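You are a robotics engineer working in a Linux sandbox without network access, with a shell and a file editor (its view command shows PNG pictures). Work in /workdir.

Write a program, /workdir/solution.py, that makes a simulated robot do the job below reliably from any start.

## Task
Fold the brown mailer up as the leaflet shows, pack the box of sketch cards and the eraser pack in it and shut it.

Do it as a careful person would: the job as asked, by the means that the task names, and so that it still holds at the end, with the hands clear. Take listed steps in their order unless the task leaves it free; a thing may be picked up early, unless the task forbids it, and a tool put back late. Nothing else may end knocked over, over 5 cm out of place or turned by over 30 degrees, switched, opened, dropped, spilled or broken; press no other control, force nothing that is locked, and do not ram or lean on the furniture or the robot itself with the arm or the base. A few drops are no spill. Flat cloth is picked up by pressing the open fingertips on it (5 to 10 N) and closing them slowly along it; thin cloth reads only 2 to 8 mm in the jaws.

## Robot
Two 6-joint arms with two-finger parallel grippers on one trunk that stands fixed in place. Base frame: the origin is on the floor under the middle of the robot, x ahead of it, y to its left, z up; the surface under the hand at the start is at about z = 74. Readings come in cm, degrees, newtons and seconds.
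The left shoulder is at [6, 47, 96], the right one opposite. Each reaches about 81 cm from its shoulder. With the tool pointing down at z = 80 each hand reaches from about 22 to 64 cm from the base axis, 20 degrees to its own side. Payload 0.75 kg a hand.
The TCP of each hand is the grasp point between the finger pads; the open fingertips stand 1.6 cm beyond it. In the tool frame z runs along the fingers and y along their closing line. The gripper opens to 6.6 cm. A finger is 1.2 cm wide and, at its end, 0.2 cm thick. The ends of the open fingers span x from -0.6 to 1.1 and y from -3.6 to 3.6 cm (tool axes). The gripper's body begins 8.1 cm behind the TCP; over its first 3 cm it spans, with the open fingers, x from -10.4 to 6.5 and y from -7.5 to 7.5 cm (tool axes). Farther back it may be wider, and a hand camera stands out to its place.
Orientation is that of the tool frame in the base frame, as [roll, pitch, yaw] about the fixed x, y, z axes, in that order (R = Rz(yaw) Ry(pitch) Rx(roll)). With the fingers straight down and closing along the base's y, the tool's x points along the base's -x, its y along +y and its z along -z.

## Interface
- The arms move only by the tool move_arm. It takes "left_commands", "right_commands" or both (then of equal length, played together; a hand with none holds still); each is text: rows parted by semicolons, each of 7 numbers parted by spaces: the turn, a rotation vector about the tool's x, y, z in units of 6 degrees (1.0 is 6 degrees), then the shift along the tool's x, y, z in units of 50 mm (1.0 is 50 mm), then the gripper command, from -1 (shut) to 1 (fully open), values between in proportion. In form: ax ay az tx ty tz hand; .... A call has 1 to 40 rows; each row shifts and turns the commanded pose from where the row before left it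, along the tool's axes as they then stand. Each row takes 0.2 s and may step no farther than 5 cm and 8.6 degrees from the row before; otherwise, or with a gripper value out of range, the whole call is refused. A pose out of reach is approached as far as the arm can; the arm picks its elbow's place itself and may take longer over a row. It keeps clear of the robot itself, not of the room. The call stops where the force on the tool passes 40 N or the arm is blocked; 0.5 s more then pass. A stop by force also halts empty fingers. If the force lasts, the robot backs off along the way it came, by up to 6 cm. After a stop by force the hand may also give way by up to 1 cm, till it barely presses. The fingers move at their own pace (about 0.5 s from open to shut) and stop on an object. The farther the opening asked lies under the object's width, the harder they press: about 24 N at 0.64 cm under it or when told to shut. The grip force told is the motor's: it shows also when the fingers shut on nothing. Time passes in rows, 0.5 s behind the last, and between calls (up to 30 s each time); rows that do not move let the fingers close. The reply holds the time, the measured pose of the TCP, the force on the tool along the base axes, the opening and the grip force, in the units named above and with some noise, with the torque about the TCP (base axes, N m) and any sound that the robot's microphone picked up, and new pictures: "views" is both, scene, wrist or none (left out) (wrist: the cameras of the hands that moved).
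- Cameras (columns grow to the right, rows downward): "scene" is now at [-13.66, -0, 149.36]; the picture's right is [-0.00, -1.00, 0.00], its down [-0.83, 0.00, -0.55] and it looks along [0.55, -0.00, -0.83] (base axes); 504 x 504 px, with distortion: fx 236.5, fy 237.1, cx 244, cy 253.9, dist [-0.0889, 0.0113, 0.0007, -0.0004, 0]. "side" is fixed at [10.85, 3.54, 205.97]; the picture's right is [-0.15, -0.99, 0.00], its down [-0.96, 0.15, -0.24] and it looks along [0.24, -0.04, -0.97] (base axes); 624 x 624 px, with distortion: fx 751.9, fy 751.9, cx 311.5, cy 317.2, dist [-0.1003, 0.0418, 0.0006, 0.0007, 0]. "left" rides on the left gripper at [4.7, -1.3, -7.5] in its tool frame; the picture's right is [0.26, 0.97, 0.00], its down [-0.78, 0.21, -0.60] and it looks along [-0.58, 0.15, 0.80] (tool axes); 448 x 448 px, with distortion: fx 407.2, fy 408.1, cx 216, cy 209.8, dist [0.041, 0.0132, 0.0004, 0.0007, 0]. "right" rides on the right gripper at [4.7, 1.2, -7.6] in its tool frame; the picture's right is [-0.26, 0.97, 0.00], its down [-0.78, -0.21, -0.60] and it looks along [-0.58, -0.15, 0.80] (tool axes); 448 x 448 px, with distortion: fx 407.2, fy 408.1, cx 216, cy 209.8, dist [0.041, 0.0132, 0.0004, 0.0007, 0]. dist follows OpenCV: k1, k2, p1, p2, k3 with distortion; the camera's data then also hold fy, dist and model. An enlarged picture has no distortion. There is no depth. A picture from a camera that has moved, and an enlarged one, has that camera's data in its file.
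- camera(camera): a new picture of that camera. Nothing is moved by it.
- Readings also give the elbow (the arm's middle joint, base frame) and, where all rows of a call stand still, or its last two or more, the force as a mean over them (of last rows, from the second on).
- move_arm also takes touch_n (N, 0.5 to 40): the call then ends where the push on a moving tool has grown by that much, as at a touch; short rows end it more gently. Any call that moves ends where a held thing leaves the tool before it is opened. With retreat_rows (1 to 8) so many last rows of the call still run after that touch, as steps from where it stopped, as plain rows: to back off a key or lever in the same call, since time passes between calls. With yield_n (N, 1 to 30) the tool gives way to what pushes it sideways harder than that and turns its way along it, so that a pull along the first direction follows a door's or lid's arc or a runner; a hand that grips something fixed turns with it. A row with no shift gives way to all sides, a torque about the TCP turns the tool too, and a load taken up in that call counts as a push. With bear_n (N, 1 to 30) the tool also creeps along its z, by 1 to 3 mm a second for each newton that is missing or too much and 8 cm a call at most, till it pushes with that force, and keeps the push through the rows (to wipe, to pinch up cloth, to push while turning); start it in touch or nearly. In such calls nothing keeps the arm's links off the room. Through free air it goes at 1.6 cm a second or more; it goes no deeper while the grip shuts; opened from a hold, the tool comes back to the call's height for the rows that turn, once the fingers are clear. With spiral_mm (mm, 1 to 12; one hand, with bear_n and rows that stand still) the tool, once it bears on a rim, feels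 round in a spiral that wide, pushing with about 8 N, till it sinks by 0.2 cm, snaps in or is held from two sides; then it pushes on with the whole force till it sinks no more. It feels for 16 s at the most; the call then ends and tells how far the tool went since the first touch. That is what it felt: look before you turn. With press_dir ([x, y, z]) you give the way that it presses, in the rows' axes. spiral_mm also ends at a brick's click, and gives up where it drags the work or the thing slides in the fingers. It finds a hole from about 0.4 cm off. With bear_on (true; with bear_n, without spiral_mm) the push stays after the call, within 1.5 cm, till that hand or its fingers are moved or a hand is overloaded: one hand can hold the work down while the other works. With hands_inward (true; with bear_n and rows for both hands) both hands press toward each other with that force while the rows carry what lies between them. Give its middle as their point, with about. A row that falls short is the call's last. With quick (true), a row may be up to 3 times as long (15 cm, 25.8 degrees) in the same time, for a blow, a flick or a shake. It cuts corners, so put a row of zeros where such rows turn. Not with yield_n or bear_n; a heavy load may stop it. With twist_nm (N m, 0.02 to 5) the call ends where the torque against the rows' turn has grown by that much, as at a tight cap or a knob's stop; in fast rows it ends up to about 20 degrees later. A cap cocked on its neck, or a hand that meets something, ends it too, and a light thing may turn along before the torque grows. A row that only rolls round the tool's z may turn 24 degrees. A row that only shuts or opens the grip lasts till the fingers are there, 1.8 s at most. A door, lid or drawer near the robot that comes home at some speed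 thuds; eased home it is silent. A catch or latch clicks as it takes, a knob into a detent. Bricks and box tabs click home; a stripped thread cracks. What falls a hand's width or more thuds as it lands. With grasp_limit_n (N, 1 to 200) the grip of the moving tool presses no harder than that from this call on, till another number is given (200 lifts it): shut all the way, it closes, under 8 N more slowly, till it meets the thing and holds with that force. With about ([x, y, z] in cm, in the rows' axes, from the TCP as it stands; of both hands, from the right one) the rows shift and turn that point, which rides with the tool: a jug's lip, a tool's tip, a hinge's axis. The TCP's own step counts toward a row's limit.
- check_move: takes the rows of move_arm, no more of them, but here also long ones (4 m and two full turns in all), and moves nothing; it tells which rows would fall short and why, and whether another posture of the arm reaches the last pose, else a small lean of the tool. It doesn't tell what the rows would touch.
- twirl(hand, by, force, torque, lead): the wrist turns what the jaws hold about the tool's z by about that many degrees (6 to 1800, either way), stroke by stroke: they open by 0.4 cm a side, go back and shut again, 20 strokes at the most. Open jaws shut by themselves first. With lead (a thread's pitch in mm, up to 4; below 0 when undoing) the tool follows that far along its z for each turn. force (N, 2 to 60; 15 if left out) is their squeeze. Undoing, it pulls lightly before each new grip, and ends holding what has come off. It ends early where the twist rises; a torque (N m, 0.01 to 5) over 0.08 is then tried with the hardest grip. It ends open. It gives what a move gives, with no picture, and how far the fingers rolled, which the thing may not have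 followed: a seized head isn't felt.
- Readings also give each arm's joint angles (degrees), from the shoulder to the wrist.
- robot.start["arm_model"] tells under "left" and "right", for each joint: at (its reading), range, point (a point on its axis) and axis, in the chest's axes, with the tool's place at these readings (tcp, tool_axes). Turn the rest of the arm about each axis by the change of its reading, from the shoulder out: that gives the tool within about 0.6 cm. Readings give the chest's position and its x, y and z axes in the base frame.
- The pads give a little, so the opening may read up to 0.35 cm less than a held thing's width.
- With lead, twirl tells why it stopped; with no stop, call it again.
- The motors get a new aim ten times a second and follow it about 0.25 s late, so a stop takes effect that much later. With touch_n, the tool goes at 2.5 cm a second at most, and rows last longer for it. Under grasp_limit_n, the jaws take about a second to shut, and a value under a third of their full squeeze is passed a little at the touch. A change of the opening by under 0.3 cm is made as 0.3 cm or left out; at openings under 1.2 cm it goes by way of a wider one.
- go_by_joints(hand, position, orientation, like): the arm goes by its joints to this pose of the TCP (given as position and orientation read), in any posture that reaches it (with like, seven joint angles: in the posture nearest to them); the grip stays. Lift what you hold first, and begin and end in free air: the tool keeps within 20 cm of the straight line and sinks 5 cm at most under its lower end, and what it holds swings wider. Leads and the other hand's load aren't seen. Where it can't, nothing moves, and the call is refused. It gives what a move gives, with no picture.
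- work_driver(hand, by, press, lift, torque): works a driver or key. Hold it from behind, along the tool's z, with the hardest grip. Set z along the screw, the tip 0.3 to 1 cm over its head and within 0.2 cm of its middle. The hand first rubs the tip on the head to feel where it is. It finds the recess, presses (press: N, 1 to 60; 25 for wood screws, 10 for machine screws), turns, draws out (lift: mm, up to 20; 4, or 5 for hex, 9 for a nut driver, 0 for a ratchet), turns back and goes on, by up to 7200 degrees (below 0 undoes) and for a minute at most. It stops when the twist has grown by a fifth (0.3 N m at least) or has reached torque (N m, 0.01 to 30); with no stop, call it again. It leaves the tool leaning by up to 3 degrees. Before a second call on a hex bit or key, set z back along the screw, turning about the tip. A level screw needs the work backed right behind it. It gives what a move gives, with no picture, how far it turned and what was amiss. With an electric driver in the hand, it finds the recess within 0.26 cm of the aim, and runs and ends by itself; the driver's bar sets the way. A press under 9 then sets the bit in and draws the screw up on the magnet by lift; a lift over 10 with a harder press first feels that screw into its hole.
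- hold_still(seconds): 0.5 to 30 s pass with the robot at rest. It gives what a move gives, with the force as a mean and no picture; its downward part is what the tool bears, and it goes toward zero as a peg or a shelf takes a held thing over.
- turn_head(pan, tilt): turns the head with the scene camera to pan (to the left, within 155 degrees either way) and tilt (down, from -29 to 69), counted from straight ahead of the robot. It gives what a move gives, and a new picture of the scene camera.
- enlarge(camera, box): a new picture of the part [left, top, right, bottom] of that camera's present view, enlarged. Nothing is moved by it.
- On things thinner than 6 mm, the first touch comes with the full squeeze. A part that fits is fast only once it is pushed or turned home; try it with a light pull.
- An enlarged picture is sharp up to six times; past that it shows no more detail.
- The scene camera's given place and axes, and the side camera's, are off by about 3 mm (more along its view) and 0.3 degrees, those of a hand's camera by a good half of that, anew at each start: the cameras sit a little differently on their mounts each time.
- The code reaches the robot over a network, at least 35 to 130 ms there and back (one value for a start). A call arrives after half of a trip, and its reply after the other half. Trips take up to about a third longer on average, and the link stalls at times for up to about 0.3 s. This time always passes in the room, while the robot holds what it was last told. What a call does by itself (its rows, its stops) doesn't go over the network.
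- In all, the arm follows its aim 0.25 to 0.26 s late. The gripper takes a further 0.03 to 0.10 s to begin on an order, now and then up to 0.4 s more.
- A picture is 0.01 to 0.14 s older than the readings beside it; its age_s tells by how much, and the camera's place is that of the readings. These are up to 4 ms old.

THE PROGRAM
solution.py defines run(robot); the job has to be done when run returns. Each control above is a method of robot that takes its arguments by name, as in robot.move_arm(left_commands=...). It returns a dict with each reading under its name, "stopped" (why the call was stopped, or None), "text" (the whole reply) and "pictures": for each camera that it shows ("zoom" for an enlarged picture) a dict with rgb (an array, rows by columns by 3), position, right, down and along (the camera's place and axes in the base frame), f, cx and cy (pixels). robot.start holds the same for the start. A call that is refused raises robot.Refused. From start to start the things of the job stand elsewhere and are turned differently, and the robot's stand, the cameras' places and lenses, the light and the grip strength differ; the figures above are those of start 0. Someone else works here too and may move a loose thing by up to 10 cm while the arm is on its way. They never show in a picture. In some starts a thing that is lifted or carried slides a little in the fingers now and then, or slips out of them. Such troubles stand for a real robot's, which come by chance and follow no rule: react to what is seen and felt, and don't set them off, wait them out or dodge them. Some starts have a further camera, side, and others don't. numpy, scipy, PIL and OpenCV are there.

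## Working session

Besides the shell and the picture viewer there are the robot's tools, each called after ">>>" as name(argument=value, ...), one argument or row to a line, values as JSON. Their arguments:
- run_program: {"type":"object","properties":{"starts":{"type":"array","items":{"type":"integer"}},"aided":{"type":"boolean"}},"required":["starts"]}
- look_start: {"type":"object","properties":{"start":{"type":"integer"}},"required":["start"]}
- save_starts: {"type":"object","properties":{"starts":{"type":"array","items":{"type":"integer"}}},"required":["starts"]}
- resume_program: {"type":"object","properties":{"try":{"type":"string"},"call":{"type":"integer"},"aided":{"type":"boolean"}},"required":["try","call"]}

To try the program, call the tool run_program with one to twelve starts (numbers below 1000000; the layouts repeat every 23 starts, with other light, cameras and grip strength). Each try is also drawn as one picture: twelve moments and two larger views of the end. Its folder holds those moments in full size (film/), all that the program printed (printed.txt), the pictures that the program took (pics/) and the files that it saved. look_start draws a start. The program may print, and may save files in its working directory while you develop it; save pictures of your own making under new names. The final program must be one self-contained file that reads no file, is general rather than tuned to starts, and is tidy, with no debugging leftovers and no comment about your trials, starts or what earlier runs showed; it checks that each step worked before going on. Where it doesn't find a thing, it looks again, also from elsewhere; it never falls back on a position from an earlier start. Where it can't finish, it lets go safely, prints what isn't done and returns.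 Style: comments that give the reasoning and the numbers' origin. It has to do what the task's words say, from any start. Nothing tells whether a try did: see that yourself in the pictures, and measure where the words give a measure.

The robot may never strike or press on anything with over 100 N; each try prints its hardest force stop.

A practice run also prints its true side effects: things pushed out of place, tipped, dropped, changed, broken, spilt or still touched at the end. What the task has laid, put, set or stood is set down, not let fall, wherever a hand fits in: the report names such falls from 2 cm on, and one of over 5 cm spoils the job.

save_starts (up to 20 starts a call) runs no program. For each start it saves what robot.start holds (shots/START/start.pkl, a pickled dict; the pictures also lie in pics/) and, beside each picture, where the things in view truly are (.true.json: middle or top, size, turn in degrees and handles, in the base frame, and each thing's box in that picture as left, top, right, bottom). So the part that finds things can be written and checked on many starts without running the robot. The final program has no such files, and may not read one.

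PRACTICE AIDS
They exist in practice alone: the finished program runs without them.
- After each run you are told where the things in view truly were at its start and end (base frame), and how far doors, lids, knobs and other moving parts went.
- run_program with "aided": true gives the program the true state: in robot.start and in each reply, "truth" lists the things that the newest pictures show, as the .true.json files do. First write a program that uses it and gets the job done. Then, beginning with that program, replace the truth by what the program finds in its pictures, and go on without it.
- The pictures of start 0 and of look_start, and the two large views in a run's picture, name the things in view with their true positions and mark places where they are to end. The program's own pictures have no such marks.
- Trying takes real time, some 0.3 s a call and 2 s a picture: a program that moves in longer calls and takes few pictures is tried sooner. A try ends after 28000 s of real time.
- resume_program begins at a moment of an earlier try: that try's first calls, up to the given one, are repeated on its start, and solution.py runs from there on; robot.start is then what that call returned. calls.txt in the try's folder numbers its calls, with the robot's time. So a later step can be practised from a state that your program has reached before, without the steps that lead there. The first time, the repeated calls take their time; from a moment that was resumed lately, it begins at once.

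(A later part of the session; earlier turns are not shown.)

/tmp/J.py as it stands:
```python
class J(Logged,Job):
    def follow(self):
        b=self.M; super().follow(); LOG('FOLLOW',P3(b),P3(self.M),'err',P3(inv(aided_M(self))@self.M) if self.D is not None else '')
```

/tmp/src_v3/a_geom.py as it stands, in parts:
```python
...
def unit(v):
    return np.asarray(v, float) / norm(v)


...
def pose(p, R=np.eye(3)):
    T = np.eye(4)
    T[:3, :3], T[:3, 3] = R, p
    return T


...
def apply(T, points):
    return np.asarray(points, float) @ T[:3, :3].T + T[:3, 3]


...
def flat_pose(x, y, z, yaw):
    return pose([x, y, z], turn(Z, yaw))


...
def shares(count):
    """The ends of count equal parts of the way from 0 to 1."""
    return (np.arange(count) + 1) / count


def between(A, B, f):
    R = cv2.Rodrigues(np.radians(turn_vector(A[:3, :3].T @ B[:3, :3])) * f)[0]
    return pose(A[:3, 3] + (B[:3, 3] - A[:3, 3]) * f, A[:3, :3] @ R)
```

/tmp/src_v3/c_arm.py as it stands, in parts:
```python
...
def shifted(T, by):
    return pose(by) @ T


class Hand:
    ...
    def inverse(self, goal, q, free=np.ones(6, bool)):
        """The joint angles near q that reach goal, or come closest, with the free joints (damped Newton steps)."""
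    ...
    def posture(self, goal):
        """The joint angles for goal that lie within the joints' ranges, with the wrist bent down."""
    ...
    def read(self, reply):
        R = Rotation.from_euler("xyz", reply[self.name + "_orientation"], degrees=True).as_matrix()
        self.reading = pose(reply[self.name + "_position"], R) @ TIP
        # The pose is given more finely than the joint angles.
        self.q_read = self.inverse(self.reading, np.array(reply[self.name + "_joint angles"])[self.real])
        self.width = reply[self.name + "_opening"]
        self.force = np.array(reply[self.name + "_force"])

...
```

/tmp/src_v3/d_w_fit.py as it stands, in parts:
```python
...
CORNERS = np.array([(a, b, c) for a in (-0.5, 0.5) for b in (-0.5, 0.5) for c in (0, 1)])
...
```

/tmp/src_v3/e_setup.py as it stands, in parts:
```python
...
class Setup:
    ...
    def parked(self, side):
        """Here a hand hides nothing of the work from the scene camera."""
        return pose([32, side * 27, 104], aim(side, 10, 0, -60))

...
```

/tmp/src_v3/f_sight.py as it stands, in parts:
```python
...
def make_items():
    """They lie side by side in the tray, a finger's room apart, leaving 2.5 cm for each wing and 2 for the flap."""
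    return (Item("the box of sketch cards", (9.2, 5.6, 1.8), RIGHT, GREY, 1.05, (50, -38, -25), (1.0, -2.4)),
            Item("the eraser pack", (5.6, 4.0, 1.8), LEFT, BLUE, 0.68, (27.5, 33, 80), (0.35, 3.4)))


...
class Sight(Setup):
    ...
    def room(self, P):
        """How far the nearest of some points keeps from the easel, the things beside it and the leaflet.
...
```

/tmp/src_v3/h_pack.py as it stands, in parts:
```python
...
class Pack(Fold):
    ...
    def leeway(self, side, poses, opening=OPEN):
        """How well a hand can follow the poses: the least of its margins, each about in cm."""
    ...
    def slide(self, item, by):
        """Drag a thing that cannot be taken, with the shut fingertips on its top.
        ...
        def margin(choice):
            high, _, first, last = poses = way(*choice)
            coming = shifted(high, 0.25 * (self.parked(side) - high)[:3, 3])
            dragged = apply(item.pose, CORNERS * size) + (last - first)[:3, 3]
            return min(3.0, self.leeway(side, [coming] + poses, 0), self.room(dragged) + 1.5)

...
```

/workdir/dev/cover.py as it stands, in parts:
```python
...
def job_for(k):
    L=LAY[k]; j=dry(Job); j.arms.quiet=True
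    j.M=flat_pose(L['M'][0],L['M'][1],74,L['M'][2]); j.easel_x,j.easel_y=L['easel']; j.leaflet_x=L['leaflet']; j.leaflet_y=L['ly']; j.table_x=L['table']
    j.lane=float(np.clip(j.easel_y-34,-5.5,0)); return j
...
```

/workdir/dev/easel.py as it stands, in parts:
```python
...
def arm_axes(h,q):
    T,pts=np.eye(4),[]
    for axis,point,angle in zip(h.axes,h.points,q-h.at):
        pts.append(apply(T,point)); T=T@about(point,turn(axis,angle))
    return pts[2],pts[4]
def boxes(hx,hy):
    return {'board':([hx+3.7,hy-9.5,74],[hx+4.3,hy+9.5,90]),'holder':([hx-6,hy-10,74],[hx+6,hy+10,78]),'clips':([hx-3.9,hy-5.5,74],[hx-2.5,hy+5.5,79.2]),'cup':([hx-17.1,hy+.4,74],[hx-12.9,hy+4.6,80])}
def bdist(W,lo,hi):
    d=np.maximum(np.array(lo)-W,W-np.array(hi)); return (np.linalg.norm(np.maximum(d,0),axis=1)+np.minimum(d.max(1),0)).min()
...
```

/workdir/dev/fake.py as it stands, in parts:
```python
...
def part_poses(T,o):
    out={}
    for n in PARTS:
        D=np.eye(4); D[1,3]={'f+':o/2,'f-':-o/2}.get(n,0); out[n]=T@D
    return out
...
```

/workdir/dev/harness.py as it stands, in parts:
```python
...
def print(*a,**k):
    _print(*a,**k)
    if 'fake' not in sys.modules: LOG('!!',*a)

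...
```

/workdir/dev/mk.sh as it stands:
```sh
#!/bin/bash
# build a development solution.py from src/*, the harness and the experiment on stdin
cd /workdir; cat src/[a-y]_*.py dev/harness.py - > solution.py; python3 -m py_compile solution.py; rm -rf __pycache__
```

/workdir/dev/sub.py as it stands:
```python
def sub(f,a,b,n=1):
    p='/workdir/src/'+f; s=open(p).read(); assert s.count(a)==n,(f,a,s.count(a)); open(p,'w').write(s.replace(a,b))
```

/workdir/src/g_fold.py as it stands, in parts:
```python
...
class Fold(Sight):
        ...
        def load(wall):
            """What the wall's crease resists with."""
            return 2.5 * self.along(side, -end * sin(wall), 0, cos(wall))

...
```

>>> run_program(
  starts=[5,9,4,21,11,17],
  aided=true,
)

```text
start 5: the program ran to its end; ended at 165 s after 75 calls; force stops 0; side effects: none; picture: runs/104_start5/film.png
truly, at the start (base frame, cm): brown mailer middle [37.5, 9.1, 74.1], turned -109.0 degrees; box of sketch cards middle [52.5, -27.2, 74.9], turned 132.0 degrees; brown mailer inside top [37.9, 8.9, 74.3], turned -109.0 degrees; eraser pack middle [61.3, 29.7, 74.9], turned 168.0 degrees; brown mailer right inner wall middle [31.6, -7.9, 74.1], turned to 0.0 degrees (shut 90.0, open 0.0); brown mailer left front ear middle [33.3, 22.8, 74.1], turned to -0.0 degrees (shut 90.0, open 0.0); brown mailer right wall top middle [32.6, -5.1, 74.1], turned to 0.0 degrees (shut 90.0, open 0.0); brown mailer left outer wall middle [41.4, 20.4, 74.1], turned to -0.0 degrees (shut 90.0, open 0.0); brown mailer left wall top middle [42.4, 23.2, 74.1], turned to 0.0 degrees (shut 90.0, open 0.0); brown mailer right outer wall middle [33.6, -2.3, 74.1], turned to -0.0 degrees (shut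 90.0, open 0.0); brown mailer left inner wall middle [43.4, 26.0, 74.1], turned to 0.0 degrees (shut 90.0, open 0.0); brown mailer right back ear middle [41.7, -4.6, 74.1], turned to 0.0 degrees (shut 90.0, open 0.0); brown mailer front wall middle [29.4, 11.9, 74.1], turned to 0.0 degrees (shut 90.0, open 0.0); brown mailer right front ear middle [25.7, 0.9, 74.1], turned to -0.0 degrees (shut 90.0, open 0.0); brown mailer left back ear middle [49.2, 17.3, 74.1], turned to 0.0 degrees (shut 90.0, open 0.0); brown mailer right lid wing middle [50.3, -6.1, 74.1], turned to 0.0 degrees (shut 90.0, open 0.0)
truly, at the end (base frame, cm): brown mailer middle [37.5, 9.1, 74.1], turned -109.0 degrees; box of sketch cards middle [49.8, -38.0, 74.9], turned 155.0 degrees; brown mailer inside top [37.9, 8.9, 74.3], turned -109.0 degrees; eraser pack middle [27.7, 32.9, 74.9], turned -100.0 degrees; brown mailer left front ear middle [33.3, 22.8, 74.1], turned to -0.0 degrees (shut 90.0, open 0.0); brown mailer left wall top middle [42.4, 23.2, 74.1], turned to 0.0 degrees (shut 90.0, open 0.0); brown mailer left inner wall middle [43.4, 26.0, 74.1], turned to 0.0 degrees (shut 90.0, open 0.0); brown mailer left outer wall middle [41.4, 20.4, 74.1], turned to -0.0 degrees (shut 90.0, open 0.0); brown mailer front wall middle [29.4, 11.9, 74.1], turned to 0.0 degrees (shut 90.0, open 0.0); board clip middle [45.8, 44.5, 77.9], turned -90.0 degrees; brown mailer left back ear middle [49.2, 17.3, 74.1], turned to 0.0 degrees (shut 90.0, open 0.0); brown mailer right inner wall middle [31.6, -7.9, 74.1], turned to 0.0 degrees (shut 90.0, open 0.0); stump cup middle [34.0, 51.0, 77.0], turned -80.0 degrees; drawing board middle [53.0, 48.5, 82.2], turned -90.0 degrees; brown mailer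 right wall top middle [32.6, -5.1, 74.1], turned to 0.0 degrees (shut 90.0, open 0.0); board clip middle [45.8, 52.5, 77.9], turned -90.0 degrees
truly, parts that move: brown mailer right inner wall turns from 90 (shut) to 0 (open) degrees: 0 at the start, 0 to 0 on the way, 0 at the end; brown mailer left front ear turns from 90 (shut) to 0 (open) degrees: -0 at the start, -0 to -0 on the way, -0 at the end; brown mailer right wall top turns from 90 (shut) to 0 (open) degrees: 0 at the start, 0 to 0 on the way, 0 at the end; brown mailer left outer wall turns from 90 (shut) to 0 (open) degrees: -0 at the start, -0 to -0 on the way, -0 at the end; brown mailer left wall top turns from 90 (shut) to 0 (open) degrees: 0 at the start, 0 to 0 on the way, 0 at the end; brown mailer right outer wall turns from 90 (shut) to 0 (open) degrees: -0 at the start, -0 to -0 on the way, -0 at the end; brown mailer left inner wall turns from 90 (shut) to 0 (open) degrees: 0 at the start, 0 to 0 on the way, 0 at the end; brown mailer right back ear turns from 90 (shut) to 0 (open) degrees: 0 at the start, 0 to 0 on the way, 0 at the end
layout 5
PUT AT the eraser pack [61.7 35.8]
all done, t=164

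start 9: the program ran to its end; ended at 139 s after 75 calls; force stops 0; side effects: none; picture: runs/104_start9/film.png
truly, at the start (base frame, cm): brown mailer middle [31.5, -7.1, 74.1], turned -78.0 degrees; box of sketch cards middle [50.6, -29.5, 74.9], turned 93.0 degrees; brown mailer inside top [31.9, -7.0, 74.3], turned -78.0 degrees; eraser pack middle [54.0, 19.8, 74.9], turned -167.0 degrees; easel base middle [40.5, 65.0, 75.0], turned -90.0 degrees; pencil ledge middle [26.5, 63.0, 75.1], turned -90.0 degrees; easel side middle [47.5, 85.5, 82.1], turned -90.0 degrees; cross rail middle [37.5, 89.5, 76.2], turned -90.0 degrees; cross rail middle [32.5, 89.5, 76.2], turned -90.0 degrees; brown mailer right wall top middle [34.6, -21.7, 74.1], turned to 0.0 degrees (shut 90.0, open 0.0); brown mailer right outer wall middle [34.0, -18.8, 74.1], turned to -0.0 degrees (shut 90.0, open 0.0); brown mailer right inner wall middle [35.2, -24.6, 74.1], turned to 0.0 degrees (shut 90.0, open 0.0); brown mailer right back ear middle [42.1, -16.7, 74.1], turned to 0.0 degrees (shut 90.0, open 0.0); slotted rack middle [42.5, 89.5, 74.9], turned -90.0 degrees; board clip middle [45.8, 42.5, 77.9], turned -90.0 degrees; brown mailer right front ear middle [25.7, -20.1, 74.1], turned to -0.0 degrees (shut 90.0, open 0.0)
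truly, at the end (base frame, cm): brown mailer middle [31.5, -7.1, 74.1], turned -78.0 degrees; box of sketch cards middle [50.0, -42.8, 74.9], turned 155.0 degrees; brown mailer inside top [31.9, -7.0, 74.3], turned -78.0 degrees; eraser pack middle [28.3, 27.9, 74.9], turned -100.0 degrees; board clip middle [45.8, 34.5, 77.9], turned -90.0 degrees; stump cup middle [34.0, 41.0, 77.0], turned -80.0 degrees; brown mailer right inner wall middle [35.2, -24.6, 74.1], turned to 0.0 degrees (shut 90.0, open 0.0); brown mailer right wall top middle [34.6, -21.7, 74.1], turned to 0.0 degrees (shut 90.0, open 0.0); drawing board middle [53.0, 38.5, 82.2], turned -90.0 degrees; brown mailer right outer wall middle [34.0, -18.8, 74.1], turned to -0.0 degrees (shut 90.0, open 0.0); brown mailer right front ear middle [25.7, -20.1, 74.1], turned to -0.0 degrees (shut 90.0, open 0.0); board clip middle [45.8, 42.5, 77.9], turned -90.0 degrees; brown mailer right back ear middle [42.1, -16.7, 74.1], turned to 0.0 degrees (shut 90.0, open 0.0); brown mailer left inner wall middle [27.9, 10.5, 74.1], turned to 0.0 degrees (shut 90.0, open 0.0); board holder middle [49.0, 38.5, 76.0], turned -90.0 degrees; brown mailer left wall top middle [28.5, 7.6, 74.1], turned to 0.0 degrees (shut 90.0, open 0.0)
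truly, parts that move: brown mailer right wall top turns from 90 (shut) to 0 (open) degrees: 0 at the start, 0 to 0 on the way, 0 at the end; brown mailer right outer wall turns from 90 (shut) to 0 (open) degrees: -0 at the start, -0 to -0 on the way, -0 at the end; brown mailer right inner wall turns from 90 (shut) to 0 (open) degrees: 0 at the start, 0 to 0 on the way, 0 at the end; brown mailer right back ear turns from 90 (shut) to 0 (open) degrees: 0 at the start, 0 to 0 on the way, 0 at the end; brown mailer right front ear turns from 90 (shut) to 0 (open) degrees: -0 at the start, -0 to -0 on the way, -0 at the end; brown mailer right lid wing turns from 90 (shut) to 0 (open) degrees: 0 at the start, 0 to 0 on the way, 0 at the end; brown mailer left inner wall turns from 90 (shut) to 0 (open) degrees: 0 at the start, 0 to 0 on the way, 0 at the end; brown mailer left wall top turns from 90 (shut) to 0 (open) degrees: 0 at the start, 0 to 0 on the way, 0 at the end
layout 9
PUT AT the eraser pack [58.5 24.1]
all done, t=139

start 4: the program ran to its end; ended at 246 s after 86 calls; force stops 0; side effects: none; picture: runs/104_start4/film.png
truly, at the start (base frame, cm): brown mailer middle [35.9, -5.5, 74.1], turned -121.0 degrees; box of sketch cards middle [50.4, -34.3, 74.9], turned 160.0 degrees; brown mailer inside top [36.2, -5.7, 74.3], turned -121.0 degrees; eraser pack middle [63.7, 12.1, 74.9], turned 114.0 degrees; brown mailer right lid wing middle [45.4, -23.0, 74.1], turned to 0.0 degrees (shut 90.0, open 0.0); brown mailer right back ear middle [37.2, -19.8, 74.1], turned to 0.0 degrees (shut 90.0, open 0.0); brown mailer tuck flap middle [57.4, -18.3, 74.1], turned to -0.0 degrees (shut 90.0, open 0.0); brown mailer lid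 middle [50.5, -14.2, 74.1], turned to -0.0 degrees (shut 90.0, open 0.0); brown mailer right inner wall middle [26.7, -20.9, 74.1], turned to 0.0 degrees (shut 90.0, open 0.0); brown mailer front wall middle [28.6, -1.2, 74.1], turned to 0.0 degrees (shut 90.0, open 0.0); brown mailer right wall top middle [28.2, -18.4, 74.1], turned to 0.0 degrees (shut 90.0, open 0.0); brown mailer left front ear middle [34.6, 8.7, 74.1], turned to -0.0 degrees (shut 90.0, open 0.0); brown mailer right outer wall middle [29.8, -15.8, 74.1], turned to -0.0 degrees (shut 90.0, open 0.0); brown mailer back wall middle [43.3, -9.9, 74.1], turned to -0.0 degrees (shut 90.0, open 0.0); brown mailer left outer wall middle [42.0, 4.8, 74.1], turned to -0.0 degrees (shut 90.0, open 0.0); brown mailer left wall top middle [43.5, 7.4, 74.1], turned to 0.0 degrees (shut 90.0, open 0.0)
truly, at the end (base frame, cm): brown mailer middle [35.9, -5.5, 74.1], turned -121.0 degrees; box of sketch cards middle [49.6, -44.0, 74.9], turned 154.0 degrees; brown mailer inside top [36.2, -5.7, 74.3], turned -121.0 degrees; eraser pack middle [27.9, 27.4, 74.9], turned -100.0 degrees; stump cup middle [39.0, 36.0, 77.0], turned -80.0 degrees; board clip middle [48.3, 30.1, 77.9], turned -99.0 degrees; drawing board middle [55.4, 33.1, 82.2], turned -99.0 degrees; brown mailer right inner wall middle [26.7, -20.9, 74.1], turned to 0.0 degrees (shut 90.0, open 0.0); brown mailer right back ear middle [37.2, -19.8, 74.1], turned to 0.0 degrees (shut 90.0, open 0.0); brown mailer right wall top middle [28.2, -18.4, 74.1], turned to 0.0 degrees (shut 90.0, open 0.0); board clip middle [49.5, 38.1, 77.9], turned -99.0 degrees; brown mailer right outer wall middle [29.8, -15.8, 74.1], turned to -0.0 degrees (shut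 90.0, open 0.0); brown mailer right lid wing middle [45.4, -23.0, 74.1], turned to 0.0 degrees (shut 90.0, open 0.0); brown mailer left front ear middle [34.6, 8.7, 74.1], turned to -0.0 degrees (shut 90.0, open 0.0); board holder middle [52.1, 33.6, 76.0], turned -99.0 degrees; brown mailer right front ear middle [22.7, -11.2, 74.1], turned to -0.0 degrees (shut 90.0, open 0.0)
truly, parts that move: brown mailer right lid wing turns from 90 (shut) to 0 (open) degrees: 0 at the start, 0 to 0 on the way, 0 at the end; brown mailer right back ear turns from 90 (shut) to 0 (open) degrees: 0 at the start, 0 to 0 on the way, 0 at the end; brown mailer tuck flap turns from 90 (shut) to 0 (open) degrees: -0 at the start, -0 to -0 on the way, -0 at the end; brown mailer lid turns from 90 (shut) to 0 (open) degrees: -0 at the start, -0 to -0 on the way, -0 at the end; brown mailer right inner wall turns from 90 (shut) to 0 (open) degrees: 0 at the start, 0 to 0 on the way, 0 at the end; brown mailer front wall turns from 90 (shut) to 0 (open) degrees: 0 at the start, 0 to 0 on the way, 0 at the end; brown mailer right wall top turns from 90 (shut) to 0 (open) degrees: 0 at the start, 0 to 0 on the way, 0 at the end; brown mailer left front ear turns from 90 (shut) to 0 (open) degrees: -0 at the start, -0 to -0 on the way, -0 at the end
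layout 4
PUT AT the eraser pack [64.6 18.9]
all done, t=245

start 21: the program ran to its end; ended at 127 s after 70 calls; force stops 0; side effects: none; picture: runs/104_start21/film.png
truly, at the start (base frame, cm): brown mailer middle [31.1, -8.9, 74.1], turned -95.0 degrees; box of sketch cards middle [63.9, -36.9, 74.9], turned 152.0 degrees; brown mailer inside top [31.5, -8.9, 74.3], turned -95.0 degrees; eraser pack middle [56.6, 12.4, 74.9], turned -122.0 degrees; brown mailer left inner wall middle [32.5, 9.0, 74.1], turned to 0.0 degrees (shut 90.0, open 0.0); brown mailer left wall top middle [32.3, 6.1, 74.1], turned to 0.0 degrees (shut 90.0, open 0.0); brown mailer left outer wall middle [32.1, 3.1, 74.1], turned to -0.0 degrees (shut 90.0, open 0.0); brown mailer right back ear middle [38.6, -21.1, 74.1], turned to 0.0 degrees (shut 90.0, open 0.0); brown mailer left back ear middle [40.4, 2.0, 74.1], turned to 0.0 degrees (shut 90.0, open 0.0); brown mailer right lid wing middle [47.3, -20.3, 74.1], turned to 0.0 degrees (shut 90.0, open 0.0); brown mailer left front ear middle [23.6, 3.4, 74.1], turned to -0.0 degrees (shut 90.0, open 0.0); brown mailer right inner wall middle [29.6, -26.7, 74.1], turned to 0.0 degrees (shut 90.0, open 0.0); brown mailer right wall top middle [29.9, -23.8, 74.1], turned to 0.0 degrees (shut 90.0, open 0.0); brown mailer right outer wall middle [30.1, -20.8, 74.1], turned to -0.0 degrees (shut 90.0, open 0.0); brown mailer left lid wing middle [49.0, -0.2, 74.1], turned to 0.0 degrees (shut 90.0, open 0.0); brown mailer lid middle [48.0, -10.2, 74.1], turned to -0.0 degrees (shut 90.0, open 0.0)
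truly, at the end (base frame, cm): brown mailer middle [31.1, -8.9, 74.1], turned -95.0 degrees; box of sketch cards middle [50.4, -42.8, 74.9], turned 156.0 degrees; brown mailer inside top [31.5, -8.9, 74.3], turned -95.0 degrees; eraser pack middle [27.2, 27.7, 74.9], turned -100.0 degrees; stump cup middle [34.0, 36.0, 77.0], turned -80.0 degrees; board clip middle [45.8, 29.5, 77.9], turned -90.0 degrees; brown mailer right inner wall middle [29.6, -26.7, 74.1], turned to 0.0 degrees (shut 90.0, open 0.0); brown mailer right wall top middle [29.9, -23.8, 74.1], turned to 0.0 degrees (shut 90.0, open 0.0); brown mailer right outer wall middle [30.1, -20.8, 74.1], turned to -0.0 degrees (shut 90.0, open 0.0); brown mailer right back ear middle [38.6, -21.1, 74.1], turned to 0.0 degrees (shut 90.0, open 0.0); drawing board middle [53.0, 33.5, 82.2], turned -90.0 degrees; board clip middle [45.8, 37.5, 77.9], turned -90.0 degrees; brown mailer right front ear middle [21.8, -19.7, 74.1], turned to -0.0 degrees (shut 90.0, open 0.0); brown mailer right lid wing middle [47.3, -20.3, 74.1], turned to 0.0 degrees (shut 90.0, open 0.0); board holder middle [49.0, 33.5, 76.0], turned -90.0 degrees; brown mailer left inner wall middle [32.5, 9.0, 74.1], turned to 0.0 degrees (shut 90.0, open 0.0)
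truly, parts that move: brown mailer left inner wall turns from 90 (shut) to 0 (open) degrees: 0 at the start, 0 to 0 on the way, 0 at the end; brown mailer left wall top turns from 90 (shut) to 0 (open) degrees: 0 at the start, 0 to 0 on the way, 0 at the end; brown mailer left outer wall turns from 90 (shut) to 0 (open) degrees: -0 at the start, -0 to -0 on the way, -0 at the end; brown mailer right back ear turns from 90 (shut) to 0 (open) degrees: 0 at the start, 0 to 0 on the way, 0 at the end; brown mailer left back ear turns from 90 (shut) to 0 (open) degrees: 0 at the start, 0 to 0 on the way, 0 at the end; brown mailer right lid wing turns from 90 (shut) to 0 (open) degrees: 0 at the start, 0 to 0 on the way, 0 at the end; brown mailer left front ear turns from 90 (shut) to 0 (open) degrees: -0 at the start, -0 to -0 on the way, -0 at the end; brown mailer right inner wall turns from 90 (shut) to 0 (open) degrees: 0 at the start, 0 to 0 on the way, 0 at the end
layout 21
PUT AT the box of sketch cards [ 69.4 -33.9]
all done, t=126

start 11: the program ran to its end; ended at 185 s after 87 calls; force stops 0; side effects: none; picture: runs/104_start11/film.png
truly, at the start (base frame, cm): brown mailer middle [36.6, -5.9, 74.1], turned -82.0 degrees; box of sketch cards middle [54.8, -19.6, 74.9], turned 155.0 degrees; brown mailer inside top [37.0, -5.8, 74.3], turned -82.0 degrees; eraser pack middle [55.1, 31.8, 74.9], turned -24.0 degrees; brown mailer left inner wall middle [33.9, 11.8, 74.1], turned to 0.0 degrees (shut 90.0, open 0.0); brown mailer left wall top middle [34.4, 8.9, 74.1], turned to 0.0 degrees (shut 90.0, open 0.0); brown mailer left outer wall middle [34.8, 6.0, 74.1], turned to -0.0 degrees (shut 90.0, open 0.0); brown mailer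 right front ear middle [29.9, -18.6, 74.1], turned to -0.0 degrees (shut 90.0, open 0.0); brown mailer left front ear middle [26.5, 4.3, 74.1], turned to -0.0 degrees (shut 90.0, open 0.0); brown mailer right outer wall middle [38.3, -17.7, 74.1], turned to -0.0 degrees (shut 90.0, open 0.0); brown mailer left back ear middle [43.2, 6.8, 74.1], turned to 0.0 degrees (shut 90.0, open 0.0); brown mailer right wall top middle [38.8, -20.7, 74.1], turned to 0.0 degrees (shut 90.0, open 0.0); brown mailer front wall middle [28.1, -7.1, 74.1], turned to 0.0 degrees (shut 90.0, open 0.0); brown mailer right inner wall middle [39.2, -23.6, 74.1], turned to 0.0 degrees (shut 90.0, open 0.0); brown mailer right back ear middle [46.6, -16.1, 74.1], turned to 0.0 degrees (shut 90.0, open 0.0); brown mailer back wall middle [45.0, -4.6, 74.1], turned to -0.0 degrees (shut 90.0, open 0.0)
truly, at the end (base frame, cm): brown mailer middle [36.6, -5.9, 74.1], turned -82.0 degrees; box of sketch cards middle [49.6, -37.7, 74.9], turned 156.0 degrees; brown mailer inside top [37.0, -5.8, 74.3], turned -82.0 degrees; eraser pack middle [26.8, 33.0, 74.9], turned 80.0 degrees; brown mailer right inner wall middle [39.2, -23.6, 74.1], turned to 0.0 degrees (shut 90.0, open 0.0); brown mailer right front ear middle [29.9, -18.6, 74.1], turned to -0.0 degrees (shut 90.0, open 0.0); brown mailer right wall top middle [38.8, -20.7, 74.1], turned to 0.0 degrees (shut 90.0, open 0.0); brown mailer right outer wall middle [38.3, -17.7, 74.1], turned to -0.0 degrees (shut 90.0, open 0.0); brown mailer left inner wall middle [33.9, 11.8, 74.1], turned to 0.0 degrees (shut 90.0, open 0.0); board clip middle [45.8, 44.5, 77.9], turned -90.0 degrees; brown mailer right back ear middle [46.6, -16.1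, 74.1], turned to 0.0 degrees (shut 90.0, open 0.0); brown mailer left wall top middle [34.4, 8.9, 74.1], turned to 0.0 degrees (shut 90.0, open 0.0); brown mailer front wall middle [28.1, -7.1, 74.1], turned to 0.0 degrees (shut 90.0, open 0.0); stump cup middle [34.0, 51.0, 77.0], turned -80.0 degrees; brown mailer left outer wall middle [34.8, 6.0, 74.1], turned to -0.0 degrees (shut 90.0, open 0.0); drawing board middle [53.0, 48.5, 82.2], turned -90.0 degrees
truly, parts that move: brown mailer left inner wall turns from 90 (shut) to 0 (open) degrees: 0 at the start, 0 to 0 on the way, 0 at the end; brown mailer left wall top turns from 90 (shut) to 0 (open) degrees: 0 at the start, 0 to 0 on the way, 0 at the end; brown mailer left outer wall turns from 90 (shut) to 0 (open) degrees: -0 at the start, -0 to -0 on the way, -0 at the end; brown mailer right front ear turns from 90 (shut) to 0 (open) degrees: -0 at the start, -0 to -0 on the way, -0 at the end; brown mailer left front ear turns from 90 (shut) to 0 (open) degrees: -0 at the start, -0 to -0 on the way, -0 at the end; brown mailer right outer wall turns from 90 (shut) to 0 (open) degrees: -0 at the start, -0 to -0 on the way, -0 at the end; brown mailer left back ear turns from 90 (shut) to 0 (open) degrees: 0 at the start, 0 to 0 on the way, 0 at the end; brown mailer right wall top turns from 90 (shut) to 0 (open) degrees: 0 at the start, 0 to 0 on the way, 0 at the end
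layout 11
PUT AT the eraser pack [60.5 36.2]
all done, t=184

start 17: the program ran to its end; ended at 182 s after 83 calls; force stops 0; side effects: none; picture: runs/104_start17/film.png
truly, at the start (base frame, cm): brown mailer middle [35.6, 6.8, 74.1], turned -124.0 degrees; box of sketch cards middle [53.8, -23.6, 74.9], turned -82.0 degrees; brown mailer inside top [35.9, 6.6, 74.3], turned -124.0 degrees; eraser pack middle [61.5, 15.2, 74.9], turned 134.0 degrees; pencil ledge middle [26.5, 63.0, 75.1], turned -90.0 degrees; easel base middle [40.5, 65.0, 75.0], turned -90.0 degrees; cross rail middle [32.5, 89.5, 76.2], turned -90.0 degrees; easel side middle [47.5, 85.5, 82.1], turned -90.0 degrees; cross rail middle [37.5, 89.5, 76.2], turned -90.0 degrees; slotted rack middle [42.5, 89.5, 74.9], turned -90.0 degrees; brown mailer right back ear middle [36.1, -7.5, 74.1], turned to 0.0 degrees (shut 90.0, open 0.0); brown mailer right inner wall middle [25.6, -8.0, 74.1], turned to 0.0 degrees (shut 90.0, open 0.0); easel side middle [47.5, 93.5, 82.1], turned -90.0 degrees; brown mailer right wall top middle [27.2, -5.6, 74.1], turned to 0.0 degrees (shut 90.0, open 0.0); brown mailer right outer wall middle [28.9, -3.1, 74.1], turned to -0.0 degrees (shut 90.0, open 0.0); brown mailer right lid wing middle [44.1, -11.2, 74.1], turned to 0.0 degrees (shut 90.0, open 0.0)
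truly, at the end (base frame, cm): brown mailer middle [35.6, 6.8, 74.1], turned -124.0 degrees; box of sketch cards middle [50.4, -43.2, 74.9], turned -25.0 degrees; brown mailer inside top [35.9, 6.6, 74.3], turned -124.0 degrees; eraser pack middle [28.2, 28.2, 74.9], turned 80.0 degrees; board clip middle [45.8, 34.5, 77.9], turned -90.0 degrees; brown mailer left front ear middle [35.1, 21.1, 74.1], turned to -0.0 degrees (shut 90.0, open 0.0); stump cup middle [34.0, 41.0, 77.0], turned -80.0 degrees; drawing board middle [53.0, 38.5, 82.2], turned -90.0 degrees; board clip middle [45.8, 42.5, 77.9], turned -90.0 degrees; brown mailer left wall top middle [44.0, 19.2, 74.1], turned to 0.0 degrees (shut 90.0, open 0.0); brown mailer left outer wall middle [42.3, 16.7, 74.1], turned to -0.0 degrees (shut 90.0, open 0.0); brown mailer left inner wall middle [45.7, 21.6, 74.1], turned to 0.0 degrees (shut 90.0, open 0.0); brown mailer front wall middle [28.6, 11.6, 74.1], turned to 0.0 degrees (shut 90.0, open 0.0); board holder middle [49.0, 38.5, 76.0], turned -90.0 degrees; brown mailer right lid wing middle [44.1, -11.2, 74.1], turned to 0.0 degrees (shut 90.0, open 0.0); brown mailer right back ear middle [36.1, -7.5, 74.1], turned to 0.0 degrees (shut 90.0, open 0.0)
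truly, parts that move: brown mailer right back ear turns from 90 (shut) to 0 (open) degrees: 0 at the start, 0 to 0 on the way, 0 at the end; brown mailer right inner wall turns from 90 (shut) to 0 (open) degrees: 0 at the start, 0 to 0 on the way, 0 at the end; brown mailer right wall top turns from 90 (shut) to 0 (open) degrees: 0 at the start, 0 to 0 on the way, 0 at the end; brown mailer right outer wall turns from 90 (shut) to 0 (open) degrees: -0 at the start, -0 to -0 on the way, -0 at the end; brown mailer right lid wing turns from 90 (shut) to 0 (open) degrees: 0 at the start, 0 to 0 on the way, 0 at the end; brown mailer left front ear turns from 90 (shut) to 0 (open) degrees: -0 at the start, -0 to -0 on the way, -0 at the end; brown mailer left wall top turns from 90 (shut) to 0 (open) degrees: 0 at the start, 0 to 0 on the way, 0 at the end; brown mailer left inner wall turns from 90 (shut) to 0 (open) degrees: 0 at the start, 0 to 0 on the way, 0 at the end
layout 17
PUT AT the eraser pack [64.4 15.4]
all done, t=181
```

```bash
cd /workdir; sed -n '/==== stage 2/,$p' runs/104_start4/log.txt | cut -c1-160; python3 - <<'EOF'
import pickle
fh=open('/workdir/runs/104_start4/data2.pkl','rb')
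try:
    while True:
        x=pickle.load(fh); t=x['truth']
        if 'board holder' in t: print(x['n'],x['kind'],t['board holder'].get('centre'),t['board holder'].get('yaw'),x['fresh']['board holder'],t['eraser pack']['centre'])
except EOFError: pass
EOF
grep -n "PARTS" -B1 -A16 dev/fake.py | head -70
```

```text
==== stage 2
FIND the eraser pack (63.24 12.39 113.1) in M (14.77 29.03 143.3)  true (63.51 12.59 114.5) tilt 0
  #42 come:936<slide | l 13.0 26.9 5.5 lag 0.5 -0.2 0.8 F -6 1 2 o0.00
  #43 come:941<slide | l 13.3 26.8 5.6 lag 0.3 -0.1 0.6 F -5 1 0 o0.00
   >> taken
CLOSE (0.05 -0.15 2.4)
  #46 slide:1793<clear_away | l 15.3 28.9 1.9 lag -0.2 0.2 -0.1 F -6 1 8 o0.00
  #47 slide:1794<clear_away | l 15.5 34.2 1.9 lag -0.3 1.5 -0.1 F 7 -2 4 o0.00
  #48 leave:929<unhold | l -19.4 25.9 30.7 lag -0.2 0.1 -0.7 F 3 -0 1 o0.00
LOOK #49 t122 (35.86 -5.27 -30.2) err (0.00 0.00 -0.0) tilt 0 misfit [0.5] 
FIND the eraser pack (66.42 17.81 115.2) in M (14.79 35.32 145.4)  true (66.66 17.92 115.5) tilt 0
  #52 come:936<slide | l 13.9 34.0 6.9 lag -0.2 -0.2 -0.2 F 1 0 2 o0.00
   >> taken
CLOSE (0.05 -0.20 0.6)
  #55 slide:1793<clear_away | l 14.8 35.2 1.9 lag -0.1 0.2 -0.1 F -6 -1 7 o0.00
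  #56 slide:1794<clear_away | l 12.7 35.2 1.9 lag -0.3 0.6 -0.1 F 8 -1 3 o0.00
  #57 leave:929<unhold | l -19.6 25.7 30.4 lag 0.0 0.2 -0.4 F 3 -1 1 o0.00
LOOK #58 t164 (35.86 -5.27 -30.2) err (0.00 0.00 -0.0) tilt 0 misfit [0.5] 
FIND the eraser pack (64.63 18.90 114.6) in M (12.69 35.36 144.8)  true (64.85 19.10 115.5) tilt 0
!! PUT AT the eraser pack [64.6 18.9]
FIND the eraser pack (64.63 18.90 114.6) in M (12.69 35.36 144.8)  true (64.85 19.10 115.5) tilt 0
  #64 come:936<slide | l 11.3 31.8 5.4 lag -0.2 -0.0 -0.2 F 1 -0 1 o0.00
   >> taken
CLOSE (0.05 -0.15 0.9)
  #67 slide:1793<set_aside | l 12.8 35.3 1.9 lag -0.2 0.2 -0.1 F 1 -1 9 o0.00
  #68 slide:1794<set_aside | l 7.5 31.1 2.0 lag -0.1 -0.3 -0.2 F 8 0 2 o0.00
  #69 leave:929<unhold | l -19.6 26.0 30.5 lag 0.1 -0.0 -0.5 F 3 -1 1 o0.00
LOOK #70 t211 (35.86 -5.27 -30.2) err (0.00 0.01 0.0) tilt 0 misfit [0.5] 
FIND the eraser pack (57.95 17.94 114.6) in M (7.41 31.17 144.8)  true (58.16 18.14 115.5) tilt 0
  #74 come:936<pick | l 6.8 30.2 6.0 lag -0.1 0.0 -0.1 F -2 -0 1 o6.60
   >> taken
CLOSE (0.00 -0.20 0.6)
  #77 pick:1735<set_aside | l 7.6 31.3 2.9 lag -0.1 0.0 -0.3 F -6 -0 2 o6.60
  #78 pick:1737<set_aside | l 7.5 31.3 1.0 lag -0.1 0.0 -0.2 F -6 1 2 o6.60
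  #79 pick:1740<set_aside | l 7.7 31.4 1.1 lag -0.3 -0.0 -0.3 F -3 -0 2 o5.46
  #80 set_aside:1833<clear_away | l -23.6 24.2 2.3 lag -0.1 -0.0 -0.3 F 4 -1 -4 o5.49
  #81 put:1754<set_aside | l -23.7 24.2 1.1 lag -0.0 -0.0 -0.3 F -5 0 7 o5.49
  #82 put:1756<set_aside | l -23.6 24.2 0.9 lag -0.2 -0.1 -0.1 F -4 -0 1 o6.60
  #83 leave:929<put | l -19.4 25.8 30.1 lag -0.2 0.1 -0.1 F -0 0 -2 o6.60
LOOK #84 t245 (35.86 -5.27 -30.2) err (0.00 0.01 0.0) tilt 0 misfit [0.4] 
FIND the eraser pack (27.60 27.45 79.8) in M (-23.61 24.11 110.0)  true (27.57 27.57 -99.5) tilt 0
saved s2 call 86 t 245.2
!! all done, t=245
23 prepare [54.0, 33.5, 76.0] -90.0 13 [63.7, 12.1, 74.9]
25 find [54.0, 33.5, 76.0] -90.0 13 [63.7, 12.1, 74.9]
27 unmoved [54.0, 33.5, 76.0] -90.0 13 [63.7, 12.1, 74.9]
28 close [54.0, 33.5, 76.0] -90.0 13 [63.7, 12.1, 74.9]
36 look [54.0, 33.5, 76.0] -90.0 13 [63.7, 12.1, 74.9]
38 find [54.0, 33.5, 76.0] -90.0 13 [63.7, 12.1, 74.9]
40 find [54.0, 33.5, 76.0] -90.0 13 [63.7, 12.1, 74.9]
44 unmoved [54.0, 33.5, 76.0] -90.0 44 [63.7, 12.1, 74.9]
45 close [54.0, 33.5, 76.0] -90.0 45 [63.7, 12.1, 74.9]
49 look [54.0, 33.5, 76.0] -90.0 47 [66.9, 17.4, 74.9]
51 find [54.0, 33.5, 76.0] -90.0 47 [66.9, 17.4, 74.9]
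53 unmoved [54.0, 33.5, 76.0] -90.0 53 [66.9, 17.4, 74.9]
54 close [54.0, 33.5, 76.0] -90.0 54 [66.9, 17.4, 74.9]
58 look [54.0, 33.5, 76.0] -90.0 56 [65.1, 18.6, 74.9]
60 find [54.0, 33.5, 76.0] -90.0 56 [65.1, 18.6, 74.9]
62 find [54.0, 33.5, 76.0] -90.0 56 [65.1, 18.6, 74.9]
65 unmoved [54.0, 33.5, 76.0] -90.0 65 [65.1, 18.6, 74.9]
66 close [54.0, 33.5, 76.0] -90.0 66 [65.1, 18.6, 74.9]
70 look [52.1, 33.6, 76.0] -99.0 70 [58.4, 17.7, 74.9]
72 find [52.1, 33.6, 76.0] -99.0 72 [58.4, 17.7, 74.9]
75 unmoved [52.1, 33.6, 76.0] -99.0 75 [58.4, 17.7, 74.9]
76 close [52.1, 33.6, 76.0] -99.0 76 [58.4, 17.7, 74.9]
84 look [52.1, 33.6, 76.0] -99.0 84 [27.9, 27.4, 74.9]
86 find [52.1, 33.6, 76.0] -99.0 86 [27.9, 27.4, 74.9]
16-    return dict(P=P,eq=h.equations,S=np.vstack([S,P]),tri=h.simplices)
17:PARTS={'f+':_hull(_finger(1)),'f-':_hull(_finger(-1)),'rail':_hull(np.vstack([_box((-1.9,1.9),(-7.5,7.5),(-8.9,-11.7)),_box((-3.9,2.9),(-2.2,2.2),(-10.2,-12))])),
18- 'd405':_hull(np.array([[x,y,z] for z,x in ((-11.2,-10.5),(-13.7,-11.7),(-15.6,-7.3),(-15,-3.8),(-13,-3.8),(-12.6,-6.5)) for y in (-2.2,2.2)])),
19- 'cam':_hull(np.array([[x,y,z] for z,x in ((-8.6,5.4),(-9.8,6.4),(-11,4.7),(-9.8,3.8)) for y in (-2.4,2.4)])),
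20- 'wrist':_hull(np.array([[3.8*np.cos(a),3.8*np.sin(a),z] for a in np.arange(8)*np.pi/4 for z in (-12,-24)]))}
21-def part_poses(T,o):
22-    out={}
23:    for n in PARTS:
24-        D=np.eye(4); D[1,3]={'f+':o/2,'f-':-o/2}.get(n,0); out[n]=T@D
25-    return out
26-def _ap(T,P): return P@T[:3,:3].T+T[:3,3]
27-def sd(n,T,W):
28:    Q=(W-T[:3,3])@T[:3,:3]; e=PARTS[n]['eq']; return (Q@e[:,:3].T+e[:,3]).max(1)
29-def hand_hand(Ta,oa,Tb,ob):
30-    A,B=part_poses(Ta,oa),part_poses(Tb,ob); best=(99,)
31-    for a in A:
32:        W=_ap(A[a],PARTS[a]['S'][::2])
33-        for b in B:
34:            if np.linalg.norm(W.mean(0)-_ap(B[b],PARTS[b]['P']).mean(0))>20: continue
35-            d=sd(b,B[b],W).min()
36-            if d<best[0]: best=(round(float(d),1),a,b)
37-    return best
38-def hand_room(T,o):
39-    best=(99,); fb=99
40-    for a,P in part_poses(T,o).items():
41:        W=_ap(P,PARTS[a]['S'])
42-        pl=np.maximum(W[:,0]-18.3,W[:,2]-82.2).min()
43-        if pl<best[0]: best=(round(float(pl),1),a,'plate')
44-        t=W[:,2].min()-74
45-        if a[0]!='f' and t<best[0]: best=(round(float(t),1),a,'table')
46-    return best
47-_PS={}
48-def panel_samples(G,name):
49-    if name not in _PS:
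50-        o=G['PANELS'][name].outline; lo,hi=o.min(0),o.max(0)
51-        P=[(u,v) for u in np.arange(lo[0],hi[0],.4) for v in np.arange(lo[1],hi[1],.4) if cv2.pointPolygonTest(o.astype(np.float32),(float(u),float(v)),False)>=0]
52-        for a,b in zip(o,np.roll(o,-1,0)):
53-            n=int(np.linalg.norm(a-b)/.2)+1; P+=[a+(b-a)*i/n for i in range(n)]
54-        _PS[name]=np.c_[np.array(P),np.full(len(P),.125)]
55-    return _PS[name]
56-def hand_card(G,M,ang,T,o,lim=.6):
57-    F=G['panel_frames'](ang); out=[]
--
71-        for a,P in part_poses(Mi@T,o).items():
72:            W=_ap(P,PARTS[a]['P'])
73:            for t in PARTS[a]['tri']: polys.append((W[t],(110,130,220) if k==0 else (220,110,120),0))
74-    ims=[]
75-    for az,el in views:
76-        az,el=np.radians([az,el]); fw=np.array([np.cos(az)*np.cos(el),-np.sin(az)*np.cos(el),-np.sin(el)]); r=np.array([-np.sin(az),-np.cos(az),0]); dn=np.cross(fw,r)
77-        im=np.full((size,size,3),245,np.uint8); zb=np.full((size,size),1e9); s=size/2/half; yy,xx=np.mgrid[:size,:size]; edges=[]
78-        for P,c,e in polys:
79-            Q=np.c_[(P-centre)@r*s+size/2,(P-centre)@dn*s+size/2,(P-centre)@fw]
80-            nrm=np.sum(np.cross(Q,np.roll(Q,-1,0)),0); n3=np.sum(np.cross(P,np.roll(P,-1,0)),0); n3/=np.linalg.norm(n3)+1e-9
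81-            if e: edges.append(Q)
82-            if abs(nrm[2])<1e-3: continue
83-            m=np.zeros((size,size),np.uint8); cv2.fillPoly(m,[np.round(Q[:,:2]).astype(np.int32)],1); iy,ix=np.nonzero(m)
84-            z=np.clip(Q[0,2]-(nrm[0]*(ix-Q[0,0])+nrm[1]*(iy-Q[0,1]))/nrm[2],Q[:,2].min(),Q[:,2].max()); ok=z<zb[iy,ix]
85-            zb[iy[ok],ix[ok]]=z[ok]; im[iy[ok],ix[ok]]=np.array(c)*(.6+.4*abs(n3@[.3,.5,.81]))
86-        for Q in edges:
87-            for a,b in zip(Q,np.roll(Q,-1,0)):
88-                L=a+(b-a)*np.linspace(0,1,int(np.linalg.norm((a-b)[:2]))+2)[:,None]; ix,iy=np.round(L[:,:2]).astype(int).T
89-                ok=(ix>=0)&(iy>=0)&(ix<size)&(iy<size); ix,iy,z=ix[ok],iy[ok],L[ok,2]; vis=z<zb[iy,ix]+.4
```

```bash
cd /workdir; grep "^M " runs/104_start4/log.txt; (cat dev/cover.py; sed -n '/^def arm_axes/,/^REC/p' dev/easel.py; cat <<'EOF'
def trace(k,i,x,y,yaw,hx,hy):
    j=job_for(k); it=make_items()[i]; it.pose=flat_pose(x,y,74,yaw); ways=[]; moves=[]
    j.come=lambda w,o:ways.append(w); j.unhold=lambda s:None; j.arms.move=lambda paths,**kw:moves.append(paths)
    at=it.pose[:3,3]; j.slide(it,7*unit([40,it.side*16,74]-at)); s=it.side
    first,last=moves[0][s][-1],moves[1][s]; high,vp=ways[0][s]; print(first.round(2),last[:3,3].round(1))
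    park=pose(j.parked(s)[:3,3],first[:3,:3]); up=shifted(last,8*Z-3*last[:3,2]); h=j.arms[s]; q=h.posture(park)
    for nm,A,B in (('park-high',park,high),('high-vp',high,vp),('vp-first',vp,first),('drag',first,last),('up',last,up),('home',up,park)):
        best={}
        for f in np.linspace(0,1,15):
            T=between(A,B,f); q=h.inverse(T,q); e,w=arm_axes(h,q)
            parts={a:apply(P,fake.PARTS[a]['S']) for a,P in fake.part_poses(T,0).items()}; parts['fore']=e+(w-e)*np.linspace(0,1,31)[:,None]
            for b,(lo,hi) in boxes(hx,hy).items():
                for a,W in parts.items():
                    d=bdist(W,lo,hi)-3*(a=='fore')
                    if d<min(3,best.get((a,b),(9,))[0]): best[a,b]=(round(d,1),round(f,2))
        print(nm,{k:tuple(map(float,v)) for k,v in best.items()})
trace(4,1,64.63,18.9,114.6,54,33.5)
EOF
) | python3 dev/dry.py
```

```text
M (35.86 -5.27 -30.2) easel 48.0 24.2 leaflet 69.2 table 22.8
[[-0.38 -0.76  0.53 64.63]
 [-0.8   0.56  0.23 18.9 ]
 [-0.47 -0.33 -0.82 75.8 ]
 [ 0.    0.    0.    1.  ]] [57.8 17.5 75.8]
park-high {}
high-vp {('d405', 'board'): (2.6, 1.0)}
vp-first {('d405', 'board'): (0.8, 1.0), ('rail', 'board'): (2.4, 1.0)}
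drag {('rail', 'board'): (2.4, 0.0), ('d405', 'board'): (-0.3, 0.36)}
up {('d405', 'board'): (1.7, 0.0)}
home {}
```

```bash
cd /workdir; python3 - <<'EOF'
exec(open('dev/sub.py').read())
sub('h_pack.py','''            dragged = apply(item.pose, CORNERS * size) + (last - first)[:3, 3]
            return min(3.0, self.leeway(side, [coming] + poses, 0), self.room(dragged) + 1.5)''','''            dragging = [between(first, last, f) for f in shares(3)]
            dragged = apply(item.pose, CORNERS * size) + (last - first)[:3, 3]
            return min(3.0, self.leeway(side, [coming] + poses[:-1] + dragging, 0), self.room(dragged) + 1.5)''')
EOF
for half in 0 1; do (cat dev/cover.py; sed -n '/^def arm_axes/,/^REC/p' dev/easel.py; cat <<EOF
HOLD={4:(54,33.5),5:(49,48.5),9:(49,38.5),11:(49,48.5),17:(49,38.5),21:(49,33.5),1:(49,33.5),13:(49,38.5),7:(44,48.5)}
def trace(k,i,x,y,yaw):
    hx,hy=HOLD[k]
    j=job_for(k); it=make_items()[i]; it.pose=flat_pose(x,y,74,yaw); ways=[]; moves=[]
    j.come=lambda w,o:ways.append(w); j.unhold=lambda s:None; j.arms.move=lambda paths,**kw:moves.append(paths)
    at=it.pose[:3,3]
    try: j.slide(it,7*unit([40,it.side*16,74]-at))
    except Trouble as e: print(k,x,y,e); return
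    s=it.side
    first,last=moves[0][s][-1],moves[1][s]; high,vp=ways[0][s]
    park=pose(j.parked(s)[:3,3],first[:3,:3]); up=shifted(last,8*Z-3*last[:3,2]); h=j.arms[s]; q=h.posture(park); best={}
    for nm,A,B in (('park-high',park,high),('high-vp',high,vp),('vp-first',vp,first),('drag',first,last),('up',last,up),('home',up,park)):
        for f in np.linspace(0,1,15):
            T=between(A,B,f); q=h.inverse(T,q); e,w=arm_axes(h,q)
            parts={a:apply(P,fake.PARTS[a]['S']) for a,P in fake.part_poses(T,0).items()}; parts['fore']=e+(w-e)*np.linspace(0,1,31)[:,None]
            for b,(lo,hi) in boxes(hx,hy).items():
                for a,W in parts.items():
                    d=bdist(W,lo,hi)-3*(a=='fore')
                    if d<min(1.5,best.get((a,b),(9,))[0]): best[a,b]=(float(round(d,1)),nm)
    print(k,x,y,last[:2,3].round(1),best,flush=True)
for c in ((4,1,64.63,18.9,114.6),(5,1,60.4,38.8,183),(4,1,63.2,20.8,111),(9,1,59.3,25.5,22),(4,1,68.9,17.5,135),(11,1,60.5,36.7,152),(5,1,63.9,37.1,165),(17,1,60.8,24.4,132),(17,1,66.5,21.1,155),(21,1,61.7,17.9,66),(1,1,54.4,14,48),(13,1,57.7,23.5,164),(7,1,55.7,39.5,-20),(4,1,63.2,11.8,120))[$half::2]: trace(*c)
EOF
) | OMP_NUM_THREADS=1 python3 dev/dry.py > /tmp/c$half.txt 2>&1 & done; wait; cat /tmp/c0.txt /tmp/c1.txt
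```

```text
4 64.63 18.9 [57.7 18.1] {}
4 63.2 20.8 [57.6 16.6] {('cam', 'board'): (1.0, 'vp-first'), ('rail', 'board'): (1.1, 'drag')}
4 68.9 17.5 the eraser pack is out of reach
5 63.9 37.1 [58.7 32.5] {}
17 66.5 21.1 [62.6 15.3] {}
1 54.4 14 [47.5 15. ] {}
7 55.7 39.5 [51.8 33.7] {}
5 60.4 38.8 [58.4 32.1] {}
9 59.3 25.5 [53.  22.4] {('rail', 'board'): (1.3, 'high-vp')}
11 60.5 36.7 [57.6 30.3] {}
17 60.8 24.4 [58.1 18. ] {}
21 61.7 17.9 [56.3 13.4] {}
13 57.7 23.5 [51.3 20.8] {}
4 63.2 11.8 [56.3 13. ] {}
```

```bash
cd /workdir; (cat /tmp/J.py; echo "def run(robot): play_stages(fresh(robot,J))") | dev/mk.sh
```

```text
(no output)
```

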